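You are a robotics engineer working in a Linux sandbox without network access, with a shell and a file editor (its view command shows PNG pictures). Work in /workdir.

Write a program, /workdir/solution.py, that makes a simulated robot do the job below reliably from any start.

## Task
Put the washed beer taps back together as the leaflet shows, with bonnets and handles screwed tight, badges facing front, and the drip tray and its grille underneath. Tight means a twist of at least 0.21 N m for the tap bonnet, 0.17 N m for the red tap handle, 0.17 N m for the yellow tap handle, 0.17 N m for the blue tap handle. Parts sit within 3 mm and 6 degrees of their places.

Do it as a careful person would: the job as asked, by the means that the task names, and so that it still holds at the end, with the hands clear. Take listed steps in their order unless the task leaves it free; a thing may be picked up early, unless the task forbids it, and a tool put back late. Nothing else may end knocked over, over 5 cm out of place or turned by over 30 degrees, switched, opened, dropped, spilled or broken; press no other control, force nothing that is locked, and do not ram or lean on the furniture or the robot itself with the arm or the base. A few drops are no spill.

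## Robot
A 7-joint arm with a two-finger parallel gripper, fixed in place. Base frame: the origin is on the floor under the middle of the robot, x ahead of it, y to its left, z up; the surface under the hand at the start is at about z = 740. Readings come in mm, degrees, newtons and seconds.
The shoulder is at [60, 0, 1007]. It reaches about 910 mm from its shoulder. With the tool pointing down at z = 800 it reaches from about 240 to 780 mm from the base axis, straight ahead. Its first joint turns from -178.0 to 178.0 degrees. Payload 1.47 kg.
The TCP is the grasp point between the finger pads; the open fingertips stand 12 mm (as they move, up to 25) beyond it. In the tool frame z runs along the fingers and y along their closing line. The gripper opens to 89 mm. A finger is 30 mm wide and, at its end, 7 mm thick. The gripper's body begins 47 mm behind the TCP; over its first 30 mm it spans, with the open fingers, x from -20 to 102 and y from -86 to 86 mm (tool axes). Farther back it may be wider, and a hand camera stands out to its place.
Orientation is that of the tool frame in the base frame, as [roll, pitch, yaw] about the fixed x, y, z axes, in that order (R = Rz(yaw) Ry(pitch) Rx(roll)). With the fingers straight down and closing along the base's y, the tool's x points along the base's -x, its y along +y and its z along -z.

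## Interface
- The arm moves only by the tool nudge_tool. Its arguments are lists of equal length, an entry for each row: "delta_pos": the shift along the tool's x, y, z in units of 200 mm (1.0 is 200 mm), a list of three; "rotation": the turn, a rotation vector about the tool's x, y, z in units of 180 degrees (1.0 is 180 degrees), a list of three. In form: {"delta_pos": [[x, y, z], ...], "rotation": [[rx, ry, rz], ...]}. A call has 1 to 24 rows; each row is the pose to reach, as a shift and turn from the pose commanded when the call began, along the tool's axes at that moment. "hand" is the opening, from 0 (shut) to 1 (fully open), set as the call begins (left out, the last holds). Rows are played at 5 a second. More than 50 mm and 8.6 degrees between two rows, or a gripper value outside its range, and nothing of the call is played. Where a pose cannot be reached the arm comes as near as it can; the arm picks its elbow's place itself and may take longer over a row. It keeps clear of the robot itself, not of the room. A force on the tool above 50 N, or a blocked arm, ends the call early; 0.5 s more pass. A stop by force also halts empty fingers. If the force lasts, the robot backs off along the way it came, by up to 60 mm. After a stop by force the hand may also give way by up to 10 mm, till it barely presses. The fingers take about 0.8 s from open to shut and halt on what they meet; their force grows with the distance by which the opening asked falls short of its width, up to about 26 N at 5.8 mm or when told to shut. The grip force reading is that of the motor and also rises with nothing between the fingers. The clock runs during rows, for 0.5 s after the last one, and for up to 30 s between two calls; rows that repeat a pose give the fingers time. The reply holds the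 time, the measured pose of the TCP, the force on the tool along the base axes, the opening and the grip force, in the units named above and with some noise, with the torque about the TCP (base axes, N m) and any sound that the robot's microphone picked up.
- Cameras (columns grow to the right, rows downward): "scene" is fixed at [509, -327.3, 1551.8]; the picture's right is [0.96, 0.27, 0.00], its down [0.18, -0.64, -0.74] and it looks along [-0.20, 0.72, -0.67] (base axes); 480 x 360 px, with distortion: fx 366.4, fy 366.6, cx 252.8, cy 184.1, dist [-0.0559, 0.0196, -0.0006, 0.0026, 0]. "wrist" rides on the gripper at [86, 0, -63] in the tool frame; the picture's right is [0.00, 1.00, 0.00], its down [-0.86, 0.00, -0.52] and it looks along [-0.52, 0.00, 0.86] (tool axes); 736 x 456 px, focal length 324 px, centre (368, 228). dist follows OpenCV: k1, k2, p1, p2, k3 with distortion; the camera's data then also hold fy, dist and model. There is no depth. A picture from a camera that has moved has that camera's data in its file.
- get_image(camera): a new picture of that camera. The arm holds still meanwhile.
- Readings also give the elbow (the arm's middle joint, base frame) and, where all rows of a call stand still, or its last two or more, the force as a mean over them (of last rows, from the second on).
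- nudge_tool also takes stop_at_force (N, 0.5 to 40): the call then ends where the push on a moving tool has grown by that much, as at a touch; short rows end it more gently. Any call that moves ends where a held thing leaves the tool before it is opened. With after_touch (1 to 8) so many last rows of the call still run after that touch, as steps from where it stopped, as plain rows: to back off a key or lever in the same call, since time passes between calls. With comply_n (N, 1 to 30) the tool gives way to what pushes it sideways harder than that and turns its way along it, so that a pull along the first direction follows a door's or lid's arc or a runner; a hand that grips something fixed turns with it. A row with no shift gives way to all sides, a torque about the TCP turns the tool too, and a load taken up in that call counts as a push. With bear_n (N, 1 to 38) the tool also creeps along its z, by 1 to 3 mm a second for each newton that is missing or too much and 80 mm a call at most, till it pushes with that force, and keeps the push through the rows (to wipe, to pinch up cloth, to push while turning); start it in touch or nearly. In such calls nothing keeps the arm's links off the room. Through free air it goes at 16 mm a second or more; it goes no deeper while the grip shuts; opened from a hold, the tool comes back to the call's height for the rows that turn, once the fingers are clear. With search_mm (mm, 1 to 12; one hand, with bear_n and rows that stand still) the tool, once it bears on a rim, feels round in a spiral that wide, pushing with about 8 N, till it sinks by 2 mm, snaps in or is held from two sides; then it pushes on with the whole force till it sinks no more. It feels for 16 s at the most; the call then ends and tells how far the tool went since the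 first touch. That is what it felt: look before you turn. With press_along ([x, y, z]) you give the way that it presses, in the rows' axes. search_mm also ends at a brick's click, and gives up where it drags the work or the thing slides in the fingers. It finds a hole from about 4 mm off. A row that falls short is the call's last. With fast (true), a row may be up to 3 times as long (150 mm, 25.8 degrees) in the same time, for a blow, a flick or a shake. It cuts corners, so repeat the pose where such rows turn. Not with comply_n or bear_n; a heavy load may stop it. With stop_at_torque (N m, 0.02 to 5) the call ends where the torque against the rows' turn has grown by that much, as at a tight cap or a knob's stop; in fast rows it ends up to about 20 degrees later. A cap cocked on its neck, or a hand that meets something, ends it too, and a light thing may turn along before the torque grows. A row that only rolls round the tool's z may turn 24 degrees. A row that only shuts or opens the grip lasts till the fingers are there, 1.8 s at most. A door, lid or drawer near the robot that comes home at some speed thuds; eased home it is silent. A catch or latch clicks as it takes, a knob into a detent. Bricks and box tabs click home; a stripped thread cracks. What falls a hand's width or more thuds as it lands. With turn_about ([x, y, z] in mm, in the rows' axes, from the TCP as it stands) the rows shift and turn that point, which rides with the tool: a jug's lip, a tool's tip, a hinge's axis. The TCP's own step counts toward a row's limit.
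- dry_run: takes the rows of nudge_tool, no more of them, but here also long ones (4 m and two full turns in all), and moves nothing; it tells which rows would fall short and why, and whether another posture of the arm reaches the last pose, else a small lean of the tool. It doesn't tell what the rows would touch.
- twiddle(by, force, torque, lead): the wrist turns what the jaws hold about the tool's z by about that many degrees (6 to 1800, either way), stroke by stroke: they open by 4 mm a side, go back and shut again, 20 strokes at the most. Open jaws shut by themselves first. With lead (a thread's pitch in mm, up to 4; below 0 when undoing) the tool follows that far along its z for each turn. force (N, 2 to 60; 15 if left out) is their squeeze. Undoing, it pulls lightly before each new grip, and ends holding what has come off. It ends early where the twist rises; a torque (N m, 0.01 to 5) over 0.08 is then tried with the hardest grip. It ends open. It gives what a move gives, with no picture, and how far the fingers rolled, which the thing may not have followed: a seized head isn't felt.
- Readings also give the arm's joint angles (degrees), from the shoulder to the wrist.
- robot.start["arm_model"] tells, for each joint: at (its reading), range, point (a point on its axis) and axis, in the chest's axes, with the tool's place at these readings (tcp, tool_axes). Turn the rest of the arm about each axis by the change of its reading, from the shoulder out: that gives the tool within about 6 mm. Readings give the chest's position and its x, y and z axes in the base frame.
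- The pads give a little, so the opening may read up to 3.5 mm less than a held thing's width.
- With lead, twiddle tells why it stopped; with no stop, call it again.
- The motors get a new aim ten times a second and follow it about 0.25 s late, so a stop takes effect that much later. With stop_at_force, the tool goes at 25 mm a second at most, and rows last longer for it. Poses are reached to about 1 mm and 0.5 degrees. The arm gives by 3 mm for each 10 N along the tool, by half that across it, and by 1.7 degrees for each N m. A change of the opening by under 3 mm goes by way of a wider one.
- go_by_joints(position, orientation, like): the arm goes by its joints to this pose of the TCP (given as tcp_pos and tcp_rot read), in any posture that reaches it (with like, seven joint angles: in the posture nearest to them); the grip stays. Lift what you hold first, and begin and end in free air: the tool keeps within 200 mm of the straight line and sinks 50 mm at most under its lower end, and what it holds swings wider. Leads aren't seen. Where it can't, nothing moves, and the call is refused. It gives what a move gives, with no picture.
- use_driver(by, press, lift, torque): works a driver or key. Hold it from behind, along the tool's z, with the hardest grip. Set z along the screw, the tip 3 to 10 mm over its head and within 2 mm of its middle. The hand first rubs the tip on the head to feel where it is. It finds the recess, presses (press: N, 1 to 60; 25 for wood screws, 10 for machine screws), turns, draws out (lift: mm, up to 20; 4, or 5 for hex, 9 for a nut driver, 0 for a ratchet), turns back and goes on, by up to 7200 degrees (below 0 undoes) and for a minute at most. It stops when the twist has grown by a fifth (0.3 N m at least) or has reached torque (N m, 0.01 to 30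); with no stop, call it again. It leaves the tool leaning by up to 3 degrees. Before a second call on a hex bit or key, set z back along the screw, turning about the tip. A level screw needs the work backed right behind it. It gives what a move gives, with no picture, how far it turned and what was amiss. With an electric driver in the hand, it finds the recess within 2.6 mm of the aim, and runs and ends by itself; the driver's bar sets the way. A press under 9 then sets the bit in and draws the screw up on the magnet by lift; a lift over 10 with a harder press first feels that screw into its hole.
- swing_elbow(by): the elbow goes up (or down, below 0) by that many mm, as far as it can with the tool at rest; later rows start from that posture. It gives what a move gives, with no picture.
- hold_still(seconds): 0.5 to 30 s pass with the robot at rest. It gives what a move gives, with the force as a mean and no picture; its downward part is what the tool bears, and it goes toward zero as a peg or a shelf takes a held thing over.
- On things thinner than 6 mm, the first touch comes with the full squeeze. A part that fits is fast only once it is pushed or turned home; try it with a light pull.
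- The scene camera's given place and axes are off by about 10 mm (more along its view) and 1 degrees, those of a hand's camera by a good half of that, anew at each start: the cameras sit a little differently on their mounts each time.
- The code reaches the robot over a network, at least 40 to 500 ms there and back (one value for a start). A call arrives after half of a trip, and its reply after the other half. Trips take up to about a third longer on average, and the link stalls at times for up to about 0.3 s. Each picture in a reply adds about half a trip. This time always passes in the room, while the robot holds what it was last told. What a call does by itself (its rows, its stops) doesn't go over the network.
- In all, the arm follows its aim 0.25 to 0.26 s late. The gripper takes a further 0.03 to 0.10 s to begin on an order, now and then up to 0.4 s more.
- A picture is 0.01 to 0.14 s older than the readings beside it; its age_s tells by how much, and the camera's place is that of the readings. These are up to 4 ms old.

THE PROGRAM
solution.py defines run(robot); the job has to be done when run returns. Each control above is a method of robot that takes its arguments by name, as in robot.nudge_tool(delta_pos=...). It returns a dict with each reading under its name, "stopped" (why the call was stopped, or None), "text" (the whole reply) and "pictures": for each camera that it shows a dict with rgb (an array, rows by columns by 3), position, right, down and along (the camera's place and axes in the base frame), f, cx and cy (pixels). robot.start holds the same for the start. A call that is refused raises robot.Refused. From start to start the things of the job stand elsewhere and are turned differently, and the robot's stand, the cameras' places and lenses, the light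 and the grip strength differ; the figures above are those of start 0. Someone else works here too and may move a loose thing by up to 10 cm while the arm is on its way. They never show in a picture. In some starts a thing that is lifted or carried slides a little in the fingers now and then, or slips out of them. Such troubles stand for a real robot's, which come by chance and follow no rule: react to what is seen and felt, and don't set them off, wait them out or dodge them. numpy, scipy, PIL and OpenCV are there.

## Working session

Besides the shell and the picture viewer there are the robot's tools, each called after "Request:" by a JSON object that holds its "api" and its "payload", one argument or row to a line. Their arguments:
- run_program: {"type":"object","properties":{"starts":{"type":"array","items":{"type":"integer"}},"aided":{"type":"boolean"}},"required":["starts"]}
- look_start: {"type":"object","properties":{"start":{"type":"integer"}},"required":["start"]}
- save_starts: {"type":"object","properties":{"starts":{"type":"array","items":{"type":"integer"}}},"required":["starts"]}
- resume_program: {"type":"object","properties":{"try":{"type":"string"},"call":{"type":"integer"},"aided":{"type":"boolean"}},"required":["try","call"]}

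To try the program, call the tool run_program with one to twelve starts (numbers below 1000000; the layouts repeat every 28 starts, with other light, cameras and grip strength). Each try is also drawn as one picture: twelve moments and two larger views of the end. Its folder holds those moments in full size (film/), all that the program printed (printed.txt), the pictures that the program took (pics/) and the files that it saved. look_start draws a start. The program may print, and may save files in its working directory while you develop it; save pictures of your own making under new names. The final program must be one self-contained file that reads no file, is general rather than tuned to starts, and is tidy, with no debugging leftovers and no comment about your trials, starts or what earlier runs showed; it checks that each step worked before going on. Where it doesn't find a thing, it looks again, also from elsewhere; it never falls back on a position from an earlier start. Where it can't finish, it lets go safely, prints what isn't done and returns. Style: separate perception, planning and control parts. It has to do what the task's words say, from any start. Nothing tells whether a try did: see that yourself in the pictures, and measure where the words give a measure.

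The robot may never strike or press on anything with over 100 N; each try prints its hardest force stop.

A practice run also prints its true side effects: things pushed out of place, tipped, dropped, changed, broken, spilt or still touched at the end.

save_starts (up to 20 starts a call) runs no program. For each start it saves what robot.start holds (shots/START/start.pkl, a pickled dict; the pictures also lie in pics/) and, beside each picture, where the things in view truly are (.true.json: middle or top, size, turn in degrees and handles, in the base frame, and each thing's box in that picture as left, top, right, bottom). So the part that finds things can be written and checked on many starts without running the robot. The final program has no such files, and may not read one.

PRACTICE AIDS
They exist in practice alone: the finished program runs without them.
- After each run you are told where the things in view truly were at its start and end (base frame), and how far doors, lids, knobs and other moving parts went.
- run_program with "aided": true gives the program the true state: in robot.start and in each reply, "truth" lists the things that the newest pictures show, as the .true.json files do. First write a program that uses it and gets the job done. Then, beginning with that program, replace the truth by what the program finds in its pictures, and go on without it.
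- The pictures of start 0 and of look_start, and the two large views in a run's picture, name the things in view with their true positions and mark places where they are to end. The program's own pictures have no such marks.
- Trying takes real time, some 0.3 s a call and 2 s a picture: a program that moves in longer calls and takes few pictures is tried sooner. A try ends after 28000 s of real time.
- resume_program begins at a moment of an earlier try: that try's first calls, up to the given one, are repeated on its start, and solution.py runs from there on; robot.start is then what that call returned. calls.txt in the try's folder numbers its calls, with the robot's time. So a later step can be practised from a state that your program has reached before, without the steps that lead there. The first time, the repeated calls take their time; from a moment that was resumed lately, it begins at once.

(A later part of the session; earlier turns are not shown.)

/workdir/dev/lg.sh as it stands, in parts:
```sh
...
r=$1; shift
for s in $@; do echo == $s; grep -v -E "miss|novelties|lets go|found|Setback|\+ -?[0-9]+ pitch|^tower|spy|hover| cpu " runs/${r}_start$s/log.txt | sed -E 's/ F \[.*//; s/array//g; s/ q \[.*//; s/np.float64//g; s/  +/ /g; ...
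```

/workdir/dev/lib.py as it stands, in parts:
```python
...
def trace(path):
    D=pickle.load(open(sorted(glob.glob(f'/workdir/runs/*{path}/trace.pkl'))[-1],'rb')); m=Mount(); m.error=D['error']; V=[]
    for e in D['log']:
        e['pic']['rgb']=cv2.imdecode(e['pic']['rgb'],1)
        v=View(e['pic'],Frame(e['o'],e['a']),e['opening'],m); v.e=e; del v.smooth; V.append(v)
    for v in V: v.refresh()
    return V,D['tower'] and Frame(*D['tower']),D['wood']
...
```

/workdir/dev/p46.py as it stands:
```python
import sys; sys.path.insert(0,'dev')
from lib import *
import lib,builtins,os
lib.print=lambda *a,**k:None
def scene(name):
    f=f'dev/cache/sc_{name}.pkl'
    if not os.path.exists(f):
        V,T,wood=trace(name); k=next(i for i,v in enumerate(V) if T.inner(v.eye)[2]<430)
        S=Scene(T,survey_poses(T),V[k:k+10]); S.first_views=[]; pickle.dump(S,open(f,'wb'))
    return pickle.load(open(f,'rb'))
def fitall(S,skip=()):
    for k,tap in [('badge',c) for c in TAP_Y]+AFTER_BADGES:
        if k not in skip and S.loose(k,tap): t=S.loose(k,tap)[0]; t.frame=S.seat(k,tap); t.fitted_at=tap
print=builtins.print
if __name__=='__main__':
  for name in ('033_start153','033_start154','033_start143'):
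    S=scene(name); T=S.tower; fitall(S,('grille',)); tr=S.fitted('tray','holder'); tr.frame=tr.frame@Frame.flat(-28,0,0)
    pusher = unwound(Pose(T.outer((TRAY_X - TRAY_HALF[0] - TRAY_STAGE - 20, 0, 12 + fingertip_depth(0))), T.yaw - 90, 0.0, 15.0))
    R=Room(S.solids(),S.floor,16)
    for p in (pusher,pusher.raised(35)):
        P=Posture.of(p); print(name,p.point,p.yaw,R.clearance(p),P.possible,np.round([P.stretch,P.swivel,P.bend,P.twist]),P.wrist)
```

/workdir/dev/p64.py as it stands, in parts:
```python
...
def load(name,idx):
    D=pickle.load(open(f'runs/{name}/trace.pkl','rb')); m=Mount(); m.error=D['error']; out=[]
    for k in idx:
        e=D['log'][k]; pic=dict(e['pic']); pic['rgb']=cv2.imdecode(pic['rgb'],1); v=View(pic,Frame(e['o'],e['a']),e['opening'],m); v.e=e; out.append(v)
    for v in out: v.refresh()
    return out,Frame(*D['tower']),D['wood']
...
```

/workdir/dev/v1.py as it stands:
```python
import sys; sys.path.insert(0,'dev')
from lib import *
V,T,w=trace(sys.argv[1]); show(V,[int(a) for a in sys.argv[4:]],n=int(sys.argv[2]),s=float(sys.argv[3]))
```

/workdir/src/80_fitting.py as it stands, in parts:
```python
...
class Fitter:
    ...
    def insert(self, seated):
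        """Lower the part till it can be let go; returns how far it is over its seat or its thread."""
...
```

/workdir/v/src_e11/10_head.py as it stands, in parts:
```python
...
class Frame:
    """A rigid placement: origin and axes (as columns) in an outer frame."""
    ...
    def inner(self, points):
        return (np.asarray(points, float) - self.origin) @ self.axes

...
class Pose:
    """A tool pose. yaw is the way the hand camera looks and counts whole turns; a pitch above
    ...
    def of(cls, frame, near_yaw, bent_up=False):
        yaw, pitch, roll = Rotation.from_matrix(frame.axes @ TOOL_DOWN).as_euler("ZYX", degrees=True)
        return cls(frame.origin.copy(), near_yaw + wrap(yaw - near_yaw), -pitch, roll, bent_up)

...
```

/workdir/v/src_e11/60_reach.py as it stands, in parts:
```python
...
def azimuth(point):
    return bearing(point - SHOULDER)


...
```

Request:
{"api": "run_program", "payload": {
  "starts": [4,147,155,160,150,158],
  "aided": true
}}

```text
start 4: the program ran to its end; ended at 1265 s after 609 calls; force stops 0; side effects: none; picture: runs/040_start4/film.png
truly, at the start (base frame, mm): ball washer middle [586.0, 25.0, 745.0], turned -134.0 degrees; seal ring middle [483.0, -241.0, 744.0], turned -79.0 degrees; brass collar middle [393.0, -87.0, 746.0], turned -58.0 degrees; red badge middle [484.0, 431.0, 785.0], turned -85.0 degrees; ball washer middle [620.0, -247.0, 745.0], turned 50.0 degrees; seal ring middle [307.0, -71.0, 744.0], turned 168.0 degrees; brass collar middle [466.0, -5.0, 746.0], turned -122.0 degrees; yellow badge middle [564.0, 438.0, 785.0], turned -85.0 degrees; ball washer middle [413.0, -134.0, 745.0], turned 43.0 degrees; seal ring middle [419.0, -20.0, 744.0], turned 40.0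 degrees; brass collar middle [435.0, -223.0, 746.0], turned -151.0 degrees; blue badge middle [405.0, 425.0, 785.0], turned -85.0 degrees; drip tray middle [383.0, 160.0, 752.0], turned -88.0 degrees; drip grille middle [652.0, -103.0, 751.0], turned -90.0 degrees; tap bonnet middle [546.0, -23.0, 755.0], turned 55.0 degrees; red tap handle middle [410.0, 344.0, 796.0], turned 147.0 degrees
truly, at the end (base frame, mm): brass collar middle [553.0, 165.0, 977.0], turned -60.0 degrees; red badge middle [625.0, 241.0, 993.0], turned -90.0 degrees; brass collar middle [553.0, 242.0, 977.0], turned -129.0 degrees; yellow badge middle [625.0, 165.0, 993.0], turned -90.0 degrees; brass collar middle [554.0, 89.0, 977.0], turned -151.0 degrees; blue badge middle [625.0, 89.0, 993.0], turned -90.0 degrees; drip tray middle [519.0, 166.0, 757.0], turned -90.0 degrees; drip grille middle [519.0, 166.0, 770.0], turned -90.0 degrees; tap bonnet middle [553.0, 241.0, 956.0], turned -57.0 degrees; red tap handle middle [553.0, 241.0, 1025.0], turned 31.0 degrees; tap bonnet middle [553.0, 89.0, 956.0], turned 96.0 degrees; yellow tap handle middle [553.0, 165.0, 1025.0], turned 122.0 degrees; tap bonnet middle [553.0, 165.0, 956.0], turned -174.0 degrees; blue tap handle middle [553.0, 89.0, 1025.0], turned 62.0 degrees; handle rest middle [422.0, 326.0, 754.0], turned -88.0 degrees; badge rest middle [484.0, 431.0, 750.0], turned 5.0 degrees

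start 147: the program ran to its end; ended at 2121 s after 901 calls; force stops 0; side effects: none; picture: runs/040_start147/film.png
truly, at the start (base frame, mm): ball washer middle [373.0, -469.0, 745.0], turned 131.0 degrees; seal ring middle [140.0, -474.0, 744.0], turned 34.0 degrees; brass collar middle [238.0, -569.0, 746.0], turned -113.0 degrees; red badge middle [671.0, -102.0, 785.0], turned -137.0 degrees; ball washer middle [334.0, -485.0, 745.0], turned 94.0 degrees; seal ring middle [196.0, -520.0, 744.0], turned -116.0 degrees; brass collar middle [232.0, -426.0, 746.0], turned 124.0 degrees; yellow badge middle [726.0, -160.0, 785.0], turned -137.0 degrees; ball washer middle [371.0, -569.0, 745.0], turned 63.0 degrees; seal ring middle [222.0, -627.0, 744.0], turned -65.0 degrees; brass collar middle [342.0, -734.0, 746.0], turned -35.0 degrees; blue badge middle [616.0, -43.0, 785.0], turned -137.0 degrees; drip tray middle [374.0, -298.0, 752.0], turned -130.0 degrees; drip grille middle [440.0, -624.0, 751.0], turned -136.0 degrees; tap bonnet middle [411.0, -516.0, 755.0], turned -38.0 degrees; red tap handle middle [632.0, -246.0, 796.0], turned 13.0 degrees
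truly, at the end (base frame, mm): brass collar middle [543.0, -381.0, 977.0], turned -115.0 degrees; red badge middle [616.0, -43.0, 785.0], turned -137.0 degrees; brass collar middle [489.0, -434.0, 977.0], turned 129.0 degrees; yellow badge middle [594.0, -431.0, 993.0], turned -135.0 degrees; brass collar middle [597.0, -326.0, 977.0], turned -35.0 degrees; blue badge middle [540.0, -485.0, 993.0], turned -135.0 degrees; drip tray middle [518.0, -357.0, 757.0], turned -135.0 degrees; drip grille middle [519.0, -358.0, 770.0], turned -135.0 degrees; tap bonnet middle [597.0, -327.0, 956.0], turned -152.0 degrees; red tap handle middle [597.0, -327.0, 1025.0], turned 100.0 degrees; tap bonnet middle [543.0, -381.0, 956.0], turned 155.0 degrees; yellow tap handle middle [543.0, -381.0, 1025.0], turned 49.0 degrees; tap bonnet middle [489.0, -434.0, 956.0], turned 52.0 degrees; blue tap handle middle [489.0, -434.0, 1025.0], turned 41.0 degrees; handle rest middle [634.0, -230.0, 754.0], turned -124.0 degrees; badge rest middle [671.0, -101.0, 750.0], turned -47.0 degrees

start 155: the program ran to its end; ended at 2835 s after 1405 calls; force stops 0; side effects: none; picture: runs/040_start155/film.png
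truly, at the start (base frame, mm): ball washer middle [516.0, 253.0, 745.0], turned 29.0 degrees; seal ring middle [484.0, 442.0, 744.0], turned -64.0 degrees; brass collar middle [632.0, 284.0, 746.0], turned -127.0 degrees; red badge middle [154.0, 728.0, 785.0], turned -52.0 degrees; ball washer middle [373.0, 357.0, 745.0], turned 146.0 degrees; seal ring middle [422.0, 312.0, 744.0], turned -76.0 degrees; brass collar middle [440.0, 183.0, 746.0], turned 35.0 degrees; yellow badge middle [217.0, 777.0, 785.0], turned -52.0 degrees; ball washer middle [661.0, 229.0, 745.0], turned -18.0 degrees; seal ring middle [543.0, 312.0, 744.0], turned -41.0 degrees; brass collar middle [549.0, 153.0, 746.0], turned 38.0 degrees; blue badge middle [90.0, 679.0, 785.0], turned -52.0 degrees; drip tray middle [246.0, 436.0, 752.0], turned -36.0 degrees; drip grille middle [633.0, 444.0, 751.0], turned -46.0 degrees; tap bonnet middle [481.0, 343.0, 755.0], turned 123.0 degrees; red tap handle middle [196.0, 626.0, 796.0], turned 136.0 degrees
truly, at the end (base frame, mm): brass collar middle [434.0, 490.0, 977.0], turned -125.0 degrees; red badge middle [378.0, 647.0, 993.0], turned -45.0 degrees; brass collar middle [381.0, 543.0, 977.0], turned 33.0 degrees; yellow badge middle [431.0, 594.0, 993.0], turned -45.0 degrees; brass collar middle [326.0, 597.0, 977.0], turned 146.0 degrees; blue badge middle [485.0, 540.0, 993.0], turned -45.0 degrees; drip tray middle [357.0, 519.0, 757.0], turned -45.0 degrees; drip grille middle [356.0, 519.0, 770.0], turned -45.0 degrees; tap bonnet middle [434.0, 489.0, 956.0], turned 147.0 degrees; red tap handle middle [327.0, 597.0, 1025.0], turned 42.0 degrees; tap bonnet middle [327.0, 597.0, 956.0], turned -118.0 degrees; yellow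 tap handle middle [380.0, 543.0, 1025.0], turned 115.0 degrees; tap bonnet middle [380.0, 543.0, 956.0], turned -124.0 degrees; blue tap handle middle [434.0, 489.0, 1025.0], turned 92.0 degrees; handle rest middle [196.0, 626.0, 754.0], turned -44.0 degrees; badge rest middle [154.0, 727.0, 750.0], turned 38.0 degrees

start 160: the program ran to its end; ended at 1743 s after 808 calls; force stops 0; side effects: none; picture: runs/040_start160/film.png
truly, at the start (base frame, mm): ball washer middle [696.0, 305.0, 745.0], turned -47.0 degrees; seal ring middle [586.0, 137.0, 744.0], turned 49.0 degrees; brass collar middle [649.0, 146.0, 746.0], turned 132.0 degrees; red badge middle [311.0, 717.0, 785.0], turned -47.0 degrees; ball washer middle [673.0, 188.0, 745.0], turned 7.0 degrees; seal ring middle [556.0, 375.0, 744.0], turned -59.0 degrees; brass collar middle [503.0, 187.0, 746.0], turned -36.0 degrees; yellow badge middle [369.0, 772.0, 785.0], turned -47.0 degrees; ball washer middle [582.0, 348.0, 745.0], turned -143.0 degrees; seal ring middle [557.0, 210.0, 744.0], turned -136.0 degrees; brass collar middle [614.0, 188.0, 746.0], turned 38.0 degrees; blue badge middle [252.0, 663.0, 785.0], turned -47.0 degrees; drip tray middle [383.0, 382.0, 752.0], turned -48.0 degrees; drip grille middle [750.0, 369.0, 751.0], turned -43.0 degrees; tap bonnet middle [604.0, 396.0, 755.0], turned 154.0 degrees; red tap handle middle [295.0, 554.0, 796.0], turned 128.0 degrees
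truly, at the end (base frame, mm): brass collar middle [540.0, 454.0, 977.0], turned 135.0 degrees; red badge middle [483.0, 612.0, 993.0], turned -45.0 degrees; brass collar middle [433.0, 561.0, 977.0], turned -82.0 degrees; yellow badge middle [538.0, 558.0, 993.0], turned -45.0 degrees; brass collar middle [487.0, 508.0, 977.0], turned 46.0 degrees; blue badge middle [591.0, 505.0, 993.0], turned -45.0 degrees; drip tray middle [462.0, 483.0, 757.0], turned -45.0 degrees; drip grille middle [463.0, 482.0, 770.0], turned -45.0 degrees; tap bonnet middle [433.0, 561.0, 956.0], turned 64.0 degrees; red tap handle middle [433.0, 561.0, 1025.0], turned 27.0 degrees; tap bonnet middle [540.0, 454.0, 956.0], turned 159.0 degrees; yellow tap handle middle [486.0, 508.0, 1025.0], turned 170.0 degrees; tap bonnet middle [486.0, 508.0, 956.0], turned 92.0 degrees; blue tap handle middle [540.0, 454.0, 1025.0], turned -156.0 degrees; handle rest middle [294.0, 554.0, 754.0], turned -53.0 degrees; badge rest middle [309.0, 715.0, 750.0], turned 43.0 degrees

start 150: the program ran to its end; ended at 1545 s after 713 calls; force stops 0; side effects: none; picture: runs/040_start150/film.png
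truly, at the start (base frame, mm): ball washer middle [336.0, 178.0, 745.0], turned -16.0 degrees; seal ring middle [422.0, 118.0, 744.0], turned 65.0 degrees; brass collar middle [252.0, 235.0, 746.0], turned 5.0 degrees; red badge middle [118.0, 681.0, 785.0], turned -44.0 degrees; ball washer middle [373.0, 92.0, 745.0], turned 90.0 degrees; seal ring middle [518.0, 115.0, 744.0], turned 177.0 degrees; brass collar middle [487.0, 72.0, 746.0], turned -22.0 degrees; yellow badge middle [173.0, 738.0, 785.0], turned -44.0 degrees; ball washer middle [525.0, 202.0, 745.0], turned -146.0 degrees; seal ring middle [59.0, 367.0, 744.0], turned 165.0 degrees; brass collar middle [399.0, 252.0, 746.0], turned -41.0 degrees; blue badge middle [62.0, 623.0, 785.0], turned -44.0 degrees; drip tray middle [179.0, 374.0, 752.0], turned -45.0 degrees; drip grille middle [587.0, 314.0, 751.0], turned -54.0 degrees; tap bonnet middle [419.0, 314.0, 755.0], turned -98.0 degrees; red tap handle middle [96.0, 513.0, 796.0], turned 130.0 degrees
truly, at the end (base frame, mm): brass collar middle [310.0, 472.0, 977.0], turned 9.0 degrees; red badge middle [307.0, 577.0, 993.0], turned -45.0 degrees; brass collar middle [256.0, 526.0, 977.0], turned -59.0 degrees; yellow badge middle [360.0, 524.0, 993.0], turned -45.0 degrees; brass collar middle [364.0, 419.0, 977.0], turned -39.0 degrees; blue badge middle [414.0, 469.0, 993.0], turned -45.0 degrees; drip tray middle [286.0, 448.0, 757.0], turned -45.0 degrees; drip grille middle [285.0, 447.0, 770.0], turned -45.0 degrees; tap bonnet middle [256.0, 526.0, 956.0], turned -101.0 degrees; red tap handle middle [256.0, 526.0, 1025.0], turned 33.0 degrees; tap bonnet middle [310.0, 472.0, 956.0], turned -131.0 degrees; yellow tap handle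 middle [310.0, 472.0, 1025.0], turned -48.0 degrees; tap bonnet middle [363.0, 419.0, 956.0], turned 136.0 degrees; blue tap handle middle [363.0, 419.0, 1025.0], turned 107.0 degrees; handle rest middle [95.0, 513.0, 754.0], turned -50.0 degrees; badge rest middle [117.0, 680.0, 750.0], turned 46.0 degrees

start 158: the program ran to its end; ended at 1566 s after 685 calls; force stops 1, the hardest at 50 N; side effects: none; picture: runs/040_start158/film.png
truly, at the start (base frame, mm): ball washer middle [630.0, -226.0, 745.0], turned 118.0 degrees; seal ring middle [446.0, -125.0, 744.0], turned 87.0 degrees; brass collar middle [499.0, -216.0, 746.0], turned 138.0 degrees; red badge middle [572.0, 351.0, 785.0], turned -83.0 degrees; ball washer middle [571.0, -97.0, 745.0], turned 142.0 degrees; seal ring middle [531.0, -339.0, 744.0], turned 124.0 degrees; brass collar middle [507.0, -282.0, 746.0], turned 4.0 degrees; yellow badge middle [652.0, 360.0, 785.0], turned -83.0 degrees; ball washer middle [412.0, -200.0, 745.0], turned -77.0 degrees; seal ring middle [565.0, -270.0, 744.0], turned -42.0 degrees; brass collar middle [754.0, -62.0, 746.0], turned 178.0 degrees; blue badge middle [493.0, 341.0, 785.0], turned -83.0 degrees; drip tray middle [462.0, 19.0, 752.0], turned -92.0 degrees; drip grille middle [723.0, -223.0, 751.0], turned -92.0 degrees; tap bonnet middle [630.0, -129.0, 755.0], turned -89.0 degrees; red tap handle middle [511.0, 257.0, 796.0], turned 85.0 degrees
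truly, at the end (base frame, mm): brass collar middle [602.0, 65.0, 977.0], turned 135.0 degrees; red badge middle [675.0, 142.0, 993.0], turned -90.0 degrees; brass collar middle [602.0, -11.0, 977.0], turned 2.0 degrees; yellow badge middle [675.0, 66.0, 993.0], turned -90.0 degrees; brass collar middle [603.0, 141.0, 977.0], turned -47.0 degrees; blue badge middle [675.0, -11.0, 993.0], turned -90.0 degrees; drip tray middle [569.0, 65.0, 757.0], turned -90.0 degrees; drip grille middle [569.0, 63.0, 770.0], turned -90.0 degrees; tap bonnet middle [603.0, 141.0, 956.0], turned -31.0 degrees; red tap handle middle [603.0, 141.0, 1025.0], turned -6.0 degrees; tap bonnet middle [603.0, 65.0, 956.0], turned -175.0 degrees; yellow tap handle middle [603.0, 65.0, 1025.0], turned 74.0 degrees; tap bonnet middle [603.0, -11.0, 956.0], turned 123.0 degrees; blue tap handle middle [603.0, -11.0, 1025.0], turned 56.0 degrees; handle rest middle [512.0, 257.0, 754.0], turned -95.0 degrees; badge rest middle [572.0, 350.0, 750.0], turned 7.0 degrees
```

```bash
cd /workdir; for s in 4 147 155 160 150 158; do echo == $s; grep -E "SETUP|TROUBLE|Not done|All parts|CRASH|Error|DETOUR|SET DOWN|LAY" runs/040_start$s/log.txt | sed -E 's/ F \[.*//; s/  +/ /g; s/ pitch .*//; s/\.[0-9]?([], ])/\1/g' | cut -c1-110; done
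```

```text
== 4
 [12] 76s SETUP tipped red badge
 [18] 160s SETUP tipped blue badge
SETUP impossible washer
 [59] 740s SETUP bonnet at [-145 -345 14] axis [0 1 0 ]
SETUP impossible bonnet
SETUP impossible collar
 [85] 1053s SETUP red handle at [-130 -270 12] axis [ 1 -0 0 ]
All parts are in place, and the bonnets and handles are tight.
== 147
 [14] 99s SETUP tipped red badge
 DETOUR red badge [-0 -0 0 ] False (-63, False, 8) 10s
 [19] 167s SET DOWN [-250 -405 6] axis [ 0 -0 -0 ]
 [23] 220s TROUBLE it slipped out of the fingers at [-96 45 368]
 DETOUR red badge [-0 0 0 ] True None 1s
 [40] 310s TROUBLE it is out of reach at [ -91 -173 169]
 DETOUR red badge [-0 0 0 ] True None 1s
 [44] 342s TROUBLE it is out of reach at [ -85 -173 170]
 [46] 376s SETUP tipped blue badge
 DETOUR blue badge [ 0 -1 0 ] False (-62, True, 7) 8s
 [51] 450s SET DOWN [-190 -270 6] axis [ 0 -1 -0 ]
 [85] 1023s SETUP washer at [-135 -0 9] axis [ 0 -0 1]
 [91] 1115s TROUBLE a move ended 129 mm short at [-196 44 301]
 [92] 1116s TROUBLE it found no way there; nothing moved at [-198 44 305 ]
 [94] 1132s SET DOWN [-250 -330 4] axis [0 0 1]
 [96] 1147s TROUBLE a move ended 21 mm short at [-267 -333 170]
 [103] 1235s SETUP bonnet at [-190 -285 14] axis [-1 -0 0 ]
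SETUP impossible bonnet
 [121] 1429s SETUP failed a move ended 126 mm short
 [128] 1587s SETUP red handle at [-250 -330 12] axis [ 1 -0 0]
 [134] 1666s TROUBLE it does not meet its seat at [-91 80 315 ]
 [137] 1690s SET DOWN [-250 -330 42] axis [-0 0 1]
 DETOUR red badge [-0 0 0 ] True (-62, False, 11) 0s
 [150] 1947s SET DOWN [-258 290 45 ] axis [0 0 1]
 DETOUR red badge [0 0 0] False None 0s
 [163] 2015s TROUBLE it is out of reach at [-110 -196 330]
 DETOUR red badge [0 0 0] False None 0s
 [177] 2099s TROUBLE it is out of reach at [-111 -195 330]
Not done: the badge (red), because it is out of reach.
== 155
 [13] 75s SETUP tipped blue badge
 [21] 171s SETUP tipped red badge
 [54] 651s SETUP washer at [-135 40 9] axis [0 0 1]
 [62] 776s SETUP bonnet at [-220 -240 14] axis [ 0 -0 0 ]
 [66] 815s SETUP bonnet at [-220 -240 15] axis [-0 0 -1]
 DETOUR bonnet [ 0 -0 -1] True (-62, False, 11) 0s
 [78] 893s SET DOWN [-220 -240 14] axis [-0 -0 -0 ]
 [114] 1077s TROUBLE a move ended 165 mm short at [-168 -44 223]
 [116] 1097s SET DOWN [-220 -240 15] axis [-0 -0 0 ]
 [127] 1165s TROUBLE a move ended 165 mm short at [-167 -44 222]
 [129] 1184s SET DOWN [-220 -240 15] axis [-0 -0 0 ]
 [165] 1380s TROUBLE a move ended 169 mm short at [-167 -45 213]
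 [167] 1400s SET DOWN [-220 -240 15] axis [-0 -0 0 ]
 [206] 1614s TROUBLE a move ended 168 mm short at [-167 -44 214]
 [208] 1633s SET DOWN [-220 -240 15] axis [-0 -0 -0 ]
 [219] 1701s TROUBLE a move ended 166 mm short at [-167 -45 221]
 [221] 1720s SET DOWN [-220 -240 15] axis [-0 -0 -0 ]
 [257] 1910s TROUBLE a move ended 164 mm short at [-168 -43 223]
 [259] 1929s SET DOWN [-220 -240 15] axis [-0 -0 -0 ]
 [344] 2430s SETUP collar at [-220 -240 9] axis [ 0 -1 -0 ]
 [348] 2463s LAY ASIDE
 [348] 2477s TROUBLE it had to be taken into the open first at [-218 -239 170]
 [359] 2628s SETUP red handle at [-220 -240 12] axis [0 1 0 ]
All parts are in place, and the bonnets and handles are tight.
== 160
 [13] 81s SETUP tipped red badge
 [19] 164s SETUP tipped blue badge
 [27] 234s TROUBLE there is no clear way at [ -90 -290 280]
 [29] 265s SET DOWN [-265 300 6] axis [ 1 0 -0 ]
 [63] 830s SETUP washer at [-135 -50 9] axis [-0 0 1]
 [71] 961s SETUP bonnet at [-135 -0 19] axis [-1 0 0 ]
 [86] 1180s SETUP collar at [-265 -240 9] axis [0 1 0 ]
 [90] 1214s LAY ASIDE
 [90] 1232s TROUBLE it had to be taken into the open first at [-266 -239 169 ]
 [95] 1272s TROUBLE a move ended 165 mm short at [-235 42 282]
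 [96] 1274s TROUBLE it found no way there; nothing moved at [-234 42 313 ]
 [97] 1276s SET DOWN [-229 27 302] axis [ 0 -0 1 ]
 [97] 1276s TROUBLE a move ended 379 mm short at [-234 30 309]
 [98] 1278s TROUBLE it found no way there; nothing moved at [-235 28 332]
 [99] 1280s SET DOWN [-230 12 322] axis [ 0 -0 1]
 [99] 1280s TROUBLE a move ended 375 mm short at [-235 9 324]
 [101] 1295s SET DOWN [-265 -240 6] axis [ 0 -0 1]
 [105] 1322s TROUBLE it slipped out of the fingers at [-193 -73 192]
 [126] 1524s SETUP red handle at [-265 -315 12] axis [0 1 0 ]
All parts are in place, and the bonnets and handles are tight.
== 150
 [13] 81s SETUP tipped red badge
 [19] 159s SETUP tipped blue badge
 [39] 407s TROUBLE it is no longer where it was at [-271 -144 176]
SETUP impossible washer
 [65] 766s SETUP bonnet at [-220 -270 15] axis [0 1 0]
 [69] 817s SETUP bonnet at [-145 -270 15] axis [ 0 -0 -1]
 DETOUR bonnet [ 0 -0 -1] True (-62, True, 15) 0s
 [81] 891s SET DOWN [-144 -269 50] axis [-0 0 -1]
 [81] 891s TROUBLE it slipped out of the fingers at [-126 -264 52]
 DETOUR bonnet [-0 -0 0 ] False (-62, True, 6) 0s
 [99] 1094s SETUP collar at [-145 -270 9] axis [ 0 -0 0 ]
 [103] 1128s LAY ASIDE
 [103] 1142s TROUBLE it had to be taken into the open first at [-158 -342 170]
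 [115] 1324s SETUP red handle at [-145 -270 12] axis [-0 -1 0 ]
All parts are in place, and the bonnets and handles are tight.
== 158
 [12] 83s SETUP tipped red badge
 DETOUR red badge [-0 -0 0 ] False (-62, False, 7) 4s
 [17] 142s SET DOWN [-265 -375 6] axis [ 1 0 -0 ]
 [23] 235s SETUP tipped blue badge
 [63] 853s SETUP washer at [-100 -0 9] axis [0 0 1]
SETUP impossible bonnet
 [77] 1122s SETUP collar at [-220 -315 9] axis [0 0 0 ]
 [81] 1152s LAY ASIDE
 [81] 1167s TROUBLE it had to be taken into the open first at [-219 -316 170]
 [92] 1339s SETUP red handle at [-220 -315 12] axis [1 0 0 ]
All parts are in place, and the bonnets and handles are tight.
```

```bash
cd /workdir; grep -h "SOUND.*out of reach" runs/040_*/log.txt | sed -E 's/.*\(row [0-9]+: //' | cut -c1-70 | sort | uniq -c; cat > dev/p69.py <<'E'
import sys; sys.path.insert(0,'dev')
from p46 import *
np.set_printoptions(precision=0,suppress=True,linewidth=200)
def dump(name,a,b):
    D=pickle.load(open(f'runs/{name}/trace.pkl','rb')); T=Frame(*D['tower']); print(name)
    for c in D['calls']:
        if a<c[1]<b:
            p=Pose.of(Frame(c[5],c[6]),0.0)
            print(' ',c[0][:5],round(c[1]),np.round(c[10]).astype(int),'at',np.round(T.inner(c[5])).astype(int),'az',round(azimuth(c[5])),'p',round(p.pitch),(c[7] or '')[:60])
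if __name__=='__main__':
  for a in sys.argv[1:]:
    n,x,y=a.split(','); dump(n,float(x),float(y))
E
python3 dev/p69.py 040_start147,1085,1117 040_start155,1060,1082 040_start160,1245,1275; grep -n -i "50 N\|force" runs/040_start158/calls.txt | grep -v "stop_at" | head -3; python3 - <<'E'
import pickle,numpy as np
D=pickle.load(open('/workdir/runs/040_start158/trace.pkl','rb'))
for c in D['calls']:
    if c[7] and 'stop_at_force' not in c[9] and 'torque' not in c[7]: print(c[1],c[7],c[9],c[10],c[11])
E
```

```text
      3 joint 1 at its end (1 is at the shoulder); short by 10.0 mm and 0.0 de
      1 joint 1 at its end (1 is at the shoulder); short by 16.0 mm and 0.0 de
      1 joint 1 at its end (1 is at the shoulder); short by 18.0 mm and 0.0 de
      1 joint 1 at its end (1 is at the shoulder); short by 19.0 mm and 0.0 de
      1 joint 1 at its end (1 is at the shoulder); short by 20.0 mm and 8.0 de
      1 joint 1 at its end (1 is at the shoulder); short by 21.0 mm and 0.0 de
      1 joint 1 at its end (1 is at the shoulder); short by 22.0 mm and 0.0 de
      1 joint 1 at its end (1 is at the shoulder); short by 31.0 mm and 0.0 de
      1 joint 1 at its end (1 is at the shoulder); short by 35.0 mm and 0.0 de
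      1 joint 1 at its end (1 is at the shoulder); short by 5.0 mm and 0.0 deg
      1 joint 1 at its end (1 is at the shoulder); short by 6.0 mm and 2.0 deg
      2 joint 1 at its end (1 is at the shoulder); short by 6.0 mm and 3.0 deg
      1 joint 1 at its end (1 is at the shoulder); short by 7.0 mm and 3.0 deg
      3 joint 1 at its end (1 is at the shoulder); short by 8.0 mm and 3.0 deg
      1 joint 1 at its end (1 is at the shoulder); short by 9.0 mm and 2.0 deg
      1 joint 5, 6 at its end (1 is at the shoulder); short by 9.0 mm and 0.0 
      1 joint 6 at its end (1 is at the shoulder); short by 29.0 mm and 0.0 de
      1 joint 6, 7 at its end (1 is at the shoulder); short by 19.0 mm and 0.0
      1 joint 6, 7 at its end (1 is at the shoulder); short by 9.0 mm and 8.0 
040_start147
  raise 1085 [  22   69 -108   80 -106  -62  176] at [-81  79 306] az -31 p -48 
  play 1089 [  26   72 -103   90 -102  -55  171] at [-81  79 245] az -31 p -48 
  play 1092 [  26   72 -103   92 -101  -54  171] at [-81  78 240] az -31 p -48 stopped in row 7: the force on the tool changed by as much a
  play 1093 [  26   72 -103   92 -101  -54  171] at [-81  78 240] az -31 p -48 
  play 1095 [  22   68 -107   81 -106  -61  175] at [-81  78 305] az -31 p -48 
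  play 1097 [  29   68 -110   88 -108  -62  174] at [-114   88  318] az -29 p -48 
  raise 1098 [  29   67 -109   87 -110  -61  175] at [-114   89  318] az -29 p -48 
  play 1103 [ -48   71  -67   68 -117  -77   92] at [-221 -342   52] az -75 p 0 
  raise 1105 [ -67   57  -18   63 -163  -63  115] at [-220 -342   52] az -75 p 0 
  play 1107 [ -63   61  -28   62 -152  -63  109] at [-219 -344   27] az -75 p 0 
  play 1109 [ -63   61  -28   62 -152  -63  109] at [-219 -344   27] az -75 p 0 
  play 1111 [ -62   59  -29   62 -152  -65  109] at [-218 -343   53] az -75 p 0 
  play 1115 [ -27   44  -12   42 -172  -95  166] at [-197   44  301] az -31 p 0 
  play 1116 [ -27   44  -13   41 -171  -96  166] at [-198   44  305] az -31 p 0 
040_start155
  play 1064 [ 145  -30 -134  151  -50  -23  -11] at [-225 -243   75] az 34 p -45 
  raise 1066 [ 156  -26 -146  148  -59  -28    1] at [-226 -242   76] az 34 p -45 
  play 1068 [ 156  -37 -142  151  -35  -30  -26] at [-226 -243   30] az 34 p -45 
  play 1070 [ 156  -37 -142  151  -35  -30  -26] at [-225 -243   31] az 34 p -45 
  play 1072 [ 142  -30 -128  152  -42  -22  -17] at [-225 -243   79] az 34 p -45 
  play 1077 [175 -42 -93 102 -53  83 -64] at [-169  -45  224] az 57 p 11 
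  play 1080 [175 -34 -94  98 -45  85 -70] at [-167  -46  276] az 57 p 11 
040_start160
  play 1246 [ 47  12 -23 115  -9  51  76] at [-251 -266  171] az 22 p -12 
  play 1250 [ 47   6 -22 104 -10  66  76] at [-252 -266  271] az 22 p -12 
  play 1255 [108 -55 -87 118   0  50 -80] at [-257 -255  270] az 22 p -56 
  play 1258 [ 126  -77 -111  104  -12   59 -102] at [-258 -253   60] az 23 p -62 
  raise 1260 [ 174  -42 -172  100   52   77 -142] at [-258 -254   61] az 22 p -62 
  play 1263 [ 162  -49 -157  100   42   69 -139] at [-258 -253   26] az 23 p -62 
  play 1265 [ 162  -49 -157  100   42   69 -139] at [-258 -253   25] az 23 p -62 
  play 1267 [ 155  -46 -149  102   38   68 -134] at [-259 -253   62] az 23 p -62 
  play 1272 [176 -26 -94 102 -49  87 -64] at [-235   42  283] az 56 p 25 
  play 1274 [175 -25 -93  98 -48  90 -67] at [-235   42  313] az 56 p 24 
```

```bash
cd /workdir; cat runs/035_*/printed.txt | grep Setback | sed -E 's/.*\): //' | sort | uniq -c; python3 - <<'E'
import pickle,numpy as np,glob,collections,re
D=pickle.load(open('/workdir/runs/040_start158/trace.pkl','rb'))
print(collections.Counter(re.sub(r'[\d.]+','N',c[7]) for c in D['calls'] if c[7]))
for c in D['calls']:
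    if np.linalg.norm(c[11])>22 or c[7] and '50' in c[7]: print(c[1],c[7],c[9],c[11])
for f in sorted(glob.glob('/workdir/runs/03[34]*/trace.pkl')):
    D=pickle.load(open(f,'rb')); q=np.array([c[10] for c in D['calls']]); print(f[14:-10],'max|q1|',round(abs(q[:,0]).max()),'|q3|',round(abs(q[:,2]).max()),'q2',q[:,1].min().round(),q[:,1].max().round(),'|q5|',round(abs(q[:,4]).max()),'|q7|',round(abs(q[:,6]).max()))
E
python3 dev/v1.py 040_start147 3 0.6 40 41 42
```

```text
Counter({"stopped in row N: the force on the tool changed by as much as was asked; the commanded pose now lies on the row's line, as far along as the tool got": 32, 'stopped in row N: the torque grew by the amount asked; the commanded pose is now the measured one': 12, 'stopped in row N: the force on the tool passed its limit at N N (the readings are from after the stop); the commanded pose is now the measured one': 1})
1163.0 stopped in row 6: the force on the tool passed its limit at 50 N (the readings are from after the stop); the commanded pose is now the measured one ['stop_at_force'] [0.1, 1.3, 2.1]
033_start142 max|q1| 85 |q3| 50 q2 -24.0 56.0 |q5| 62 |q7| 150
033_start143 max|q1| 53 |q3| 46 q2 -18.0 54.0 |q5| 57 |q7| 148
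033_start145 max|q1| 90 |q3| 65 q2 -27.0 67.0 |q5| 56 |q7| 154
033_start146 max|q1| 86 |q3| 99 q2 -31.0 66.0 |q5| 66 |q7| 152
033_start147 max|q1| 72 |q3| 98 q2 -26.0 72.0 |q5| 56 |q7| 148
033_start150 max|q1| 89 |q3| 65 q2 -38.0 52.0 |q5| 66 |q7| 148
033_start153 max|q1| 77 |q3| 49 q2 -21.0 55.0 |q5| 58 |q7| 152
033_start154 max|q1| 44 |q3| 45 q2 -25.0 62.0 |q5| 72 |q7| 151
034_start155 max|q1| 82 |q3| 149 q2 -40.0 69.0 |q5| 62 |q7| 146
034_start156 max|q1| 92 |q3| 53 q2 -30.0 59.0 |q5| 63 |q7| 146
034_start157 max|q1| 90 |q3| 53 q2 -31.0 67.0 |q5| 64 |q7| 146
034_start158 max|q1| 44 |q3| 43 q2 -24.0 61.0 |q5| 50 |q7| 148
034_start160 max|q1| 151 |q3| 176 q2 -69.0 67.0 |q5| 108 |q7| 146
034_start162 max|q1| 73 |q3| 53 q2 -28.0 56.0 |q5| 60 |q7| 151
034_start164 max|q1| 102 |q3| 164 q2 -40.0 94.0 |q5| 118 |q7| 155
034_start165 max|q1| 80 |q3| 63 q2 -27.0 66.0 |q5| 65 |q7| 152
034_start167 max|q1| 137 |q3| 163 q2 -72.0 96.0 |q5| 117 |q7| 147
034_start170 max|q1| 106 |q3| 53 q2 -25.0 75.0 |q5| 73 |q7| 148
```

View /workdir/v/a.png

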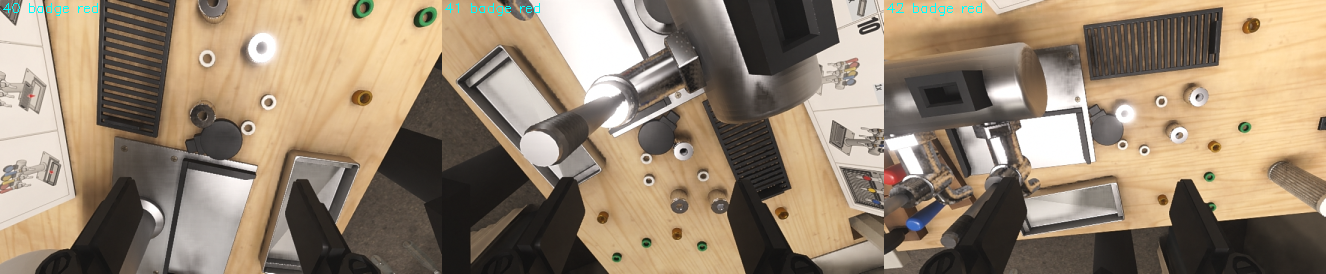

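```bash
cd /workdir; python3 dev/p69.py 040_start147,1022,1086 040_start160,222,240; grep -n -B6 -A3 "no clear way" runs/040_start160/log.txt | cut -c1-150 | head -14; python3 -c "
import pickle; print(pickle.load(open('shots/0/start.pkl','rb'))['arm_model']['range'])"
```

```text
040_start147
  play 1023 [-33  41  10 140  29 -66  -6] at [-150    2   66] az -37 p -62 
  play 1026 [-31  11  13 160  39 -56  -9] at [-219   -6  171] az -37 p -62 
  play 1029 [-61  21  -5 133  -1 -54   2] at [ -90 -290  281] az -65 p -80 
  play 1032 [-71  19   6  89  -2  57   1] at [ -90 -291  279] az -65 p -15 
  play 1034 [-71   5   6 107   0  53   0] at [-155 -269  280] az -65 p -15 
  play 1039 [ -58   20   21   89    4   78 -120] at [-147   14  248] az -36 p -12 
  play 1041 [ -58   20   21   89    4   78 -120] at [-147   14  248] az -36 p -12 
  play 1043 [ -57   19   21   87    4   81 -120] at [-148   14  269] az -36 p -12 
  play 1046 [-55  14  17  92   8  71 -73] at [-129   19  289] az -36 p -12 
  play 1048 [-57  -1  16 109  13  69 -77] at [-197    8  290] az -36 p -12 
  play 1054 [-62  15  31  92 -20  73  81] at [-125  -19  287] az -40 p -12 
  play 1060 [-65  -1  30 110 -12  68  77] at [-196  -25  287] az -39 p -12 
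  play 1066 [ 43 -37 -90 156  11 -13 -61] at [-214  -25  137] az -39 p -48 
  play 1068 [  76  -49 -118  140   11  -22  -67] at [-142   -3   58] az -38 p -48 
  raise 1070 [  98  -37 -153  135  -50  -28   -2] at [-142   -3   58] az -38 p -48 
  play 1073 [  99  -41 -154  134  -46  -30   -8] at [-142   -4   35] az -38 p -48 
  play 1075 [  99  -41 -154  134  -46  -30   -8] at [-142   -4   35] az -38 p -48 
  play 1076 [  95  -37 -150  135  -48  -27   -4] at [-142   -3   61] az -38 p -48 
  play 1083 [  29   66 -109   87 -110  -61  176] at [-114   89  319] az -29 p -48 
  play 1084 [  21   69 -108   80 -106  -62  176] at [-81  79 306] az -31 p -48 
  raise 1085 [  22   69 -108   80 -106  -62  176] at [-81  79 306] az -31 p -48 
040_start160
  play 222 [  55   38   20   98   24   49 -109] at [-254  288   57] az 81 p -30 
  play 228 [ 33  12   0 102  20  53 -60] at [-145 -124  257] az 39 p -22 
  play 231 [ 35  32 -15  70   9  64  -5] at [ -90 -291  281] az 25 p -15 
  play 234 [  6  30  24 121   5 -49 -15] at [ -90 -290  281] az 25 p -80 
23-badge blue cpu 29
24-      hover [-0.2 -0.1  0. ] [ 0.   0.  -0.2] 0.45
25-      again [ 0.1 -0.7  0. ] 0.52
26-      hover [-0.4 -0.6  0. ] [ 0.   0.  -0.9] 0.56
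27-   [27] 219s miss [-0.4 -0.5 -0.5] F [-1.0, -0.4, 0.1] Tz 0.01 w 71.9 0.1 
28-   [27] 222s holds [-260.6  296.3    5.9] axis [ 1. -0.  0.] yaw -62 pitch -30 q [  55   38   20   98   24   49 -109] F [-0.6, -0.1, -0.3] Tz -0.01
29:Setback with the badge (blue): there is no clear way.
30:   [27] 234s TROUBLE there is no clear way at [ -90.3 -290.2  280.6] F [0.0, -0.6, 0.2] Tz -0.01 w 56.8 27.7 
31-   in hand off [0.3 0.4 0.8] tilt 139
32-      spy [([700.0, 302.0, 1015.0], 122.0, 139)]
33-   in hand off [0.4 0.3 0.9] tilt 90
[[-175.0, 175.0], [-116.0, 118.0], [-175.0, 175.0], [-3.0, 181.0], [-175.0, 175.0], [-95.0, 178.0], [-175.0, 175.0]]
```

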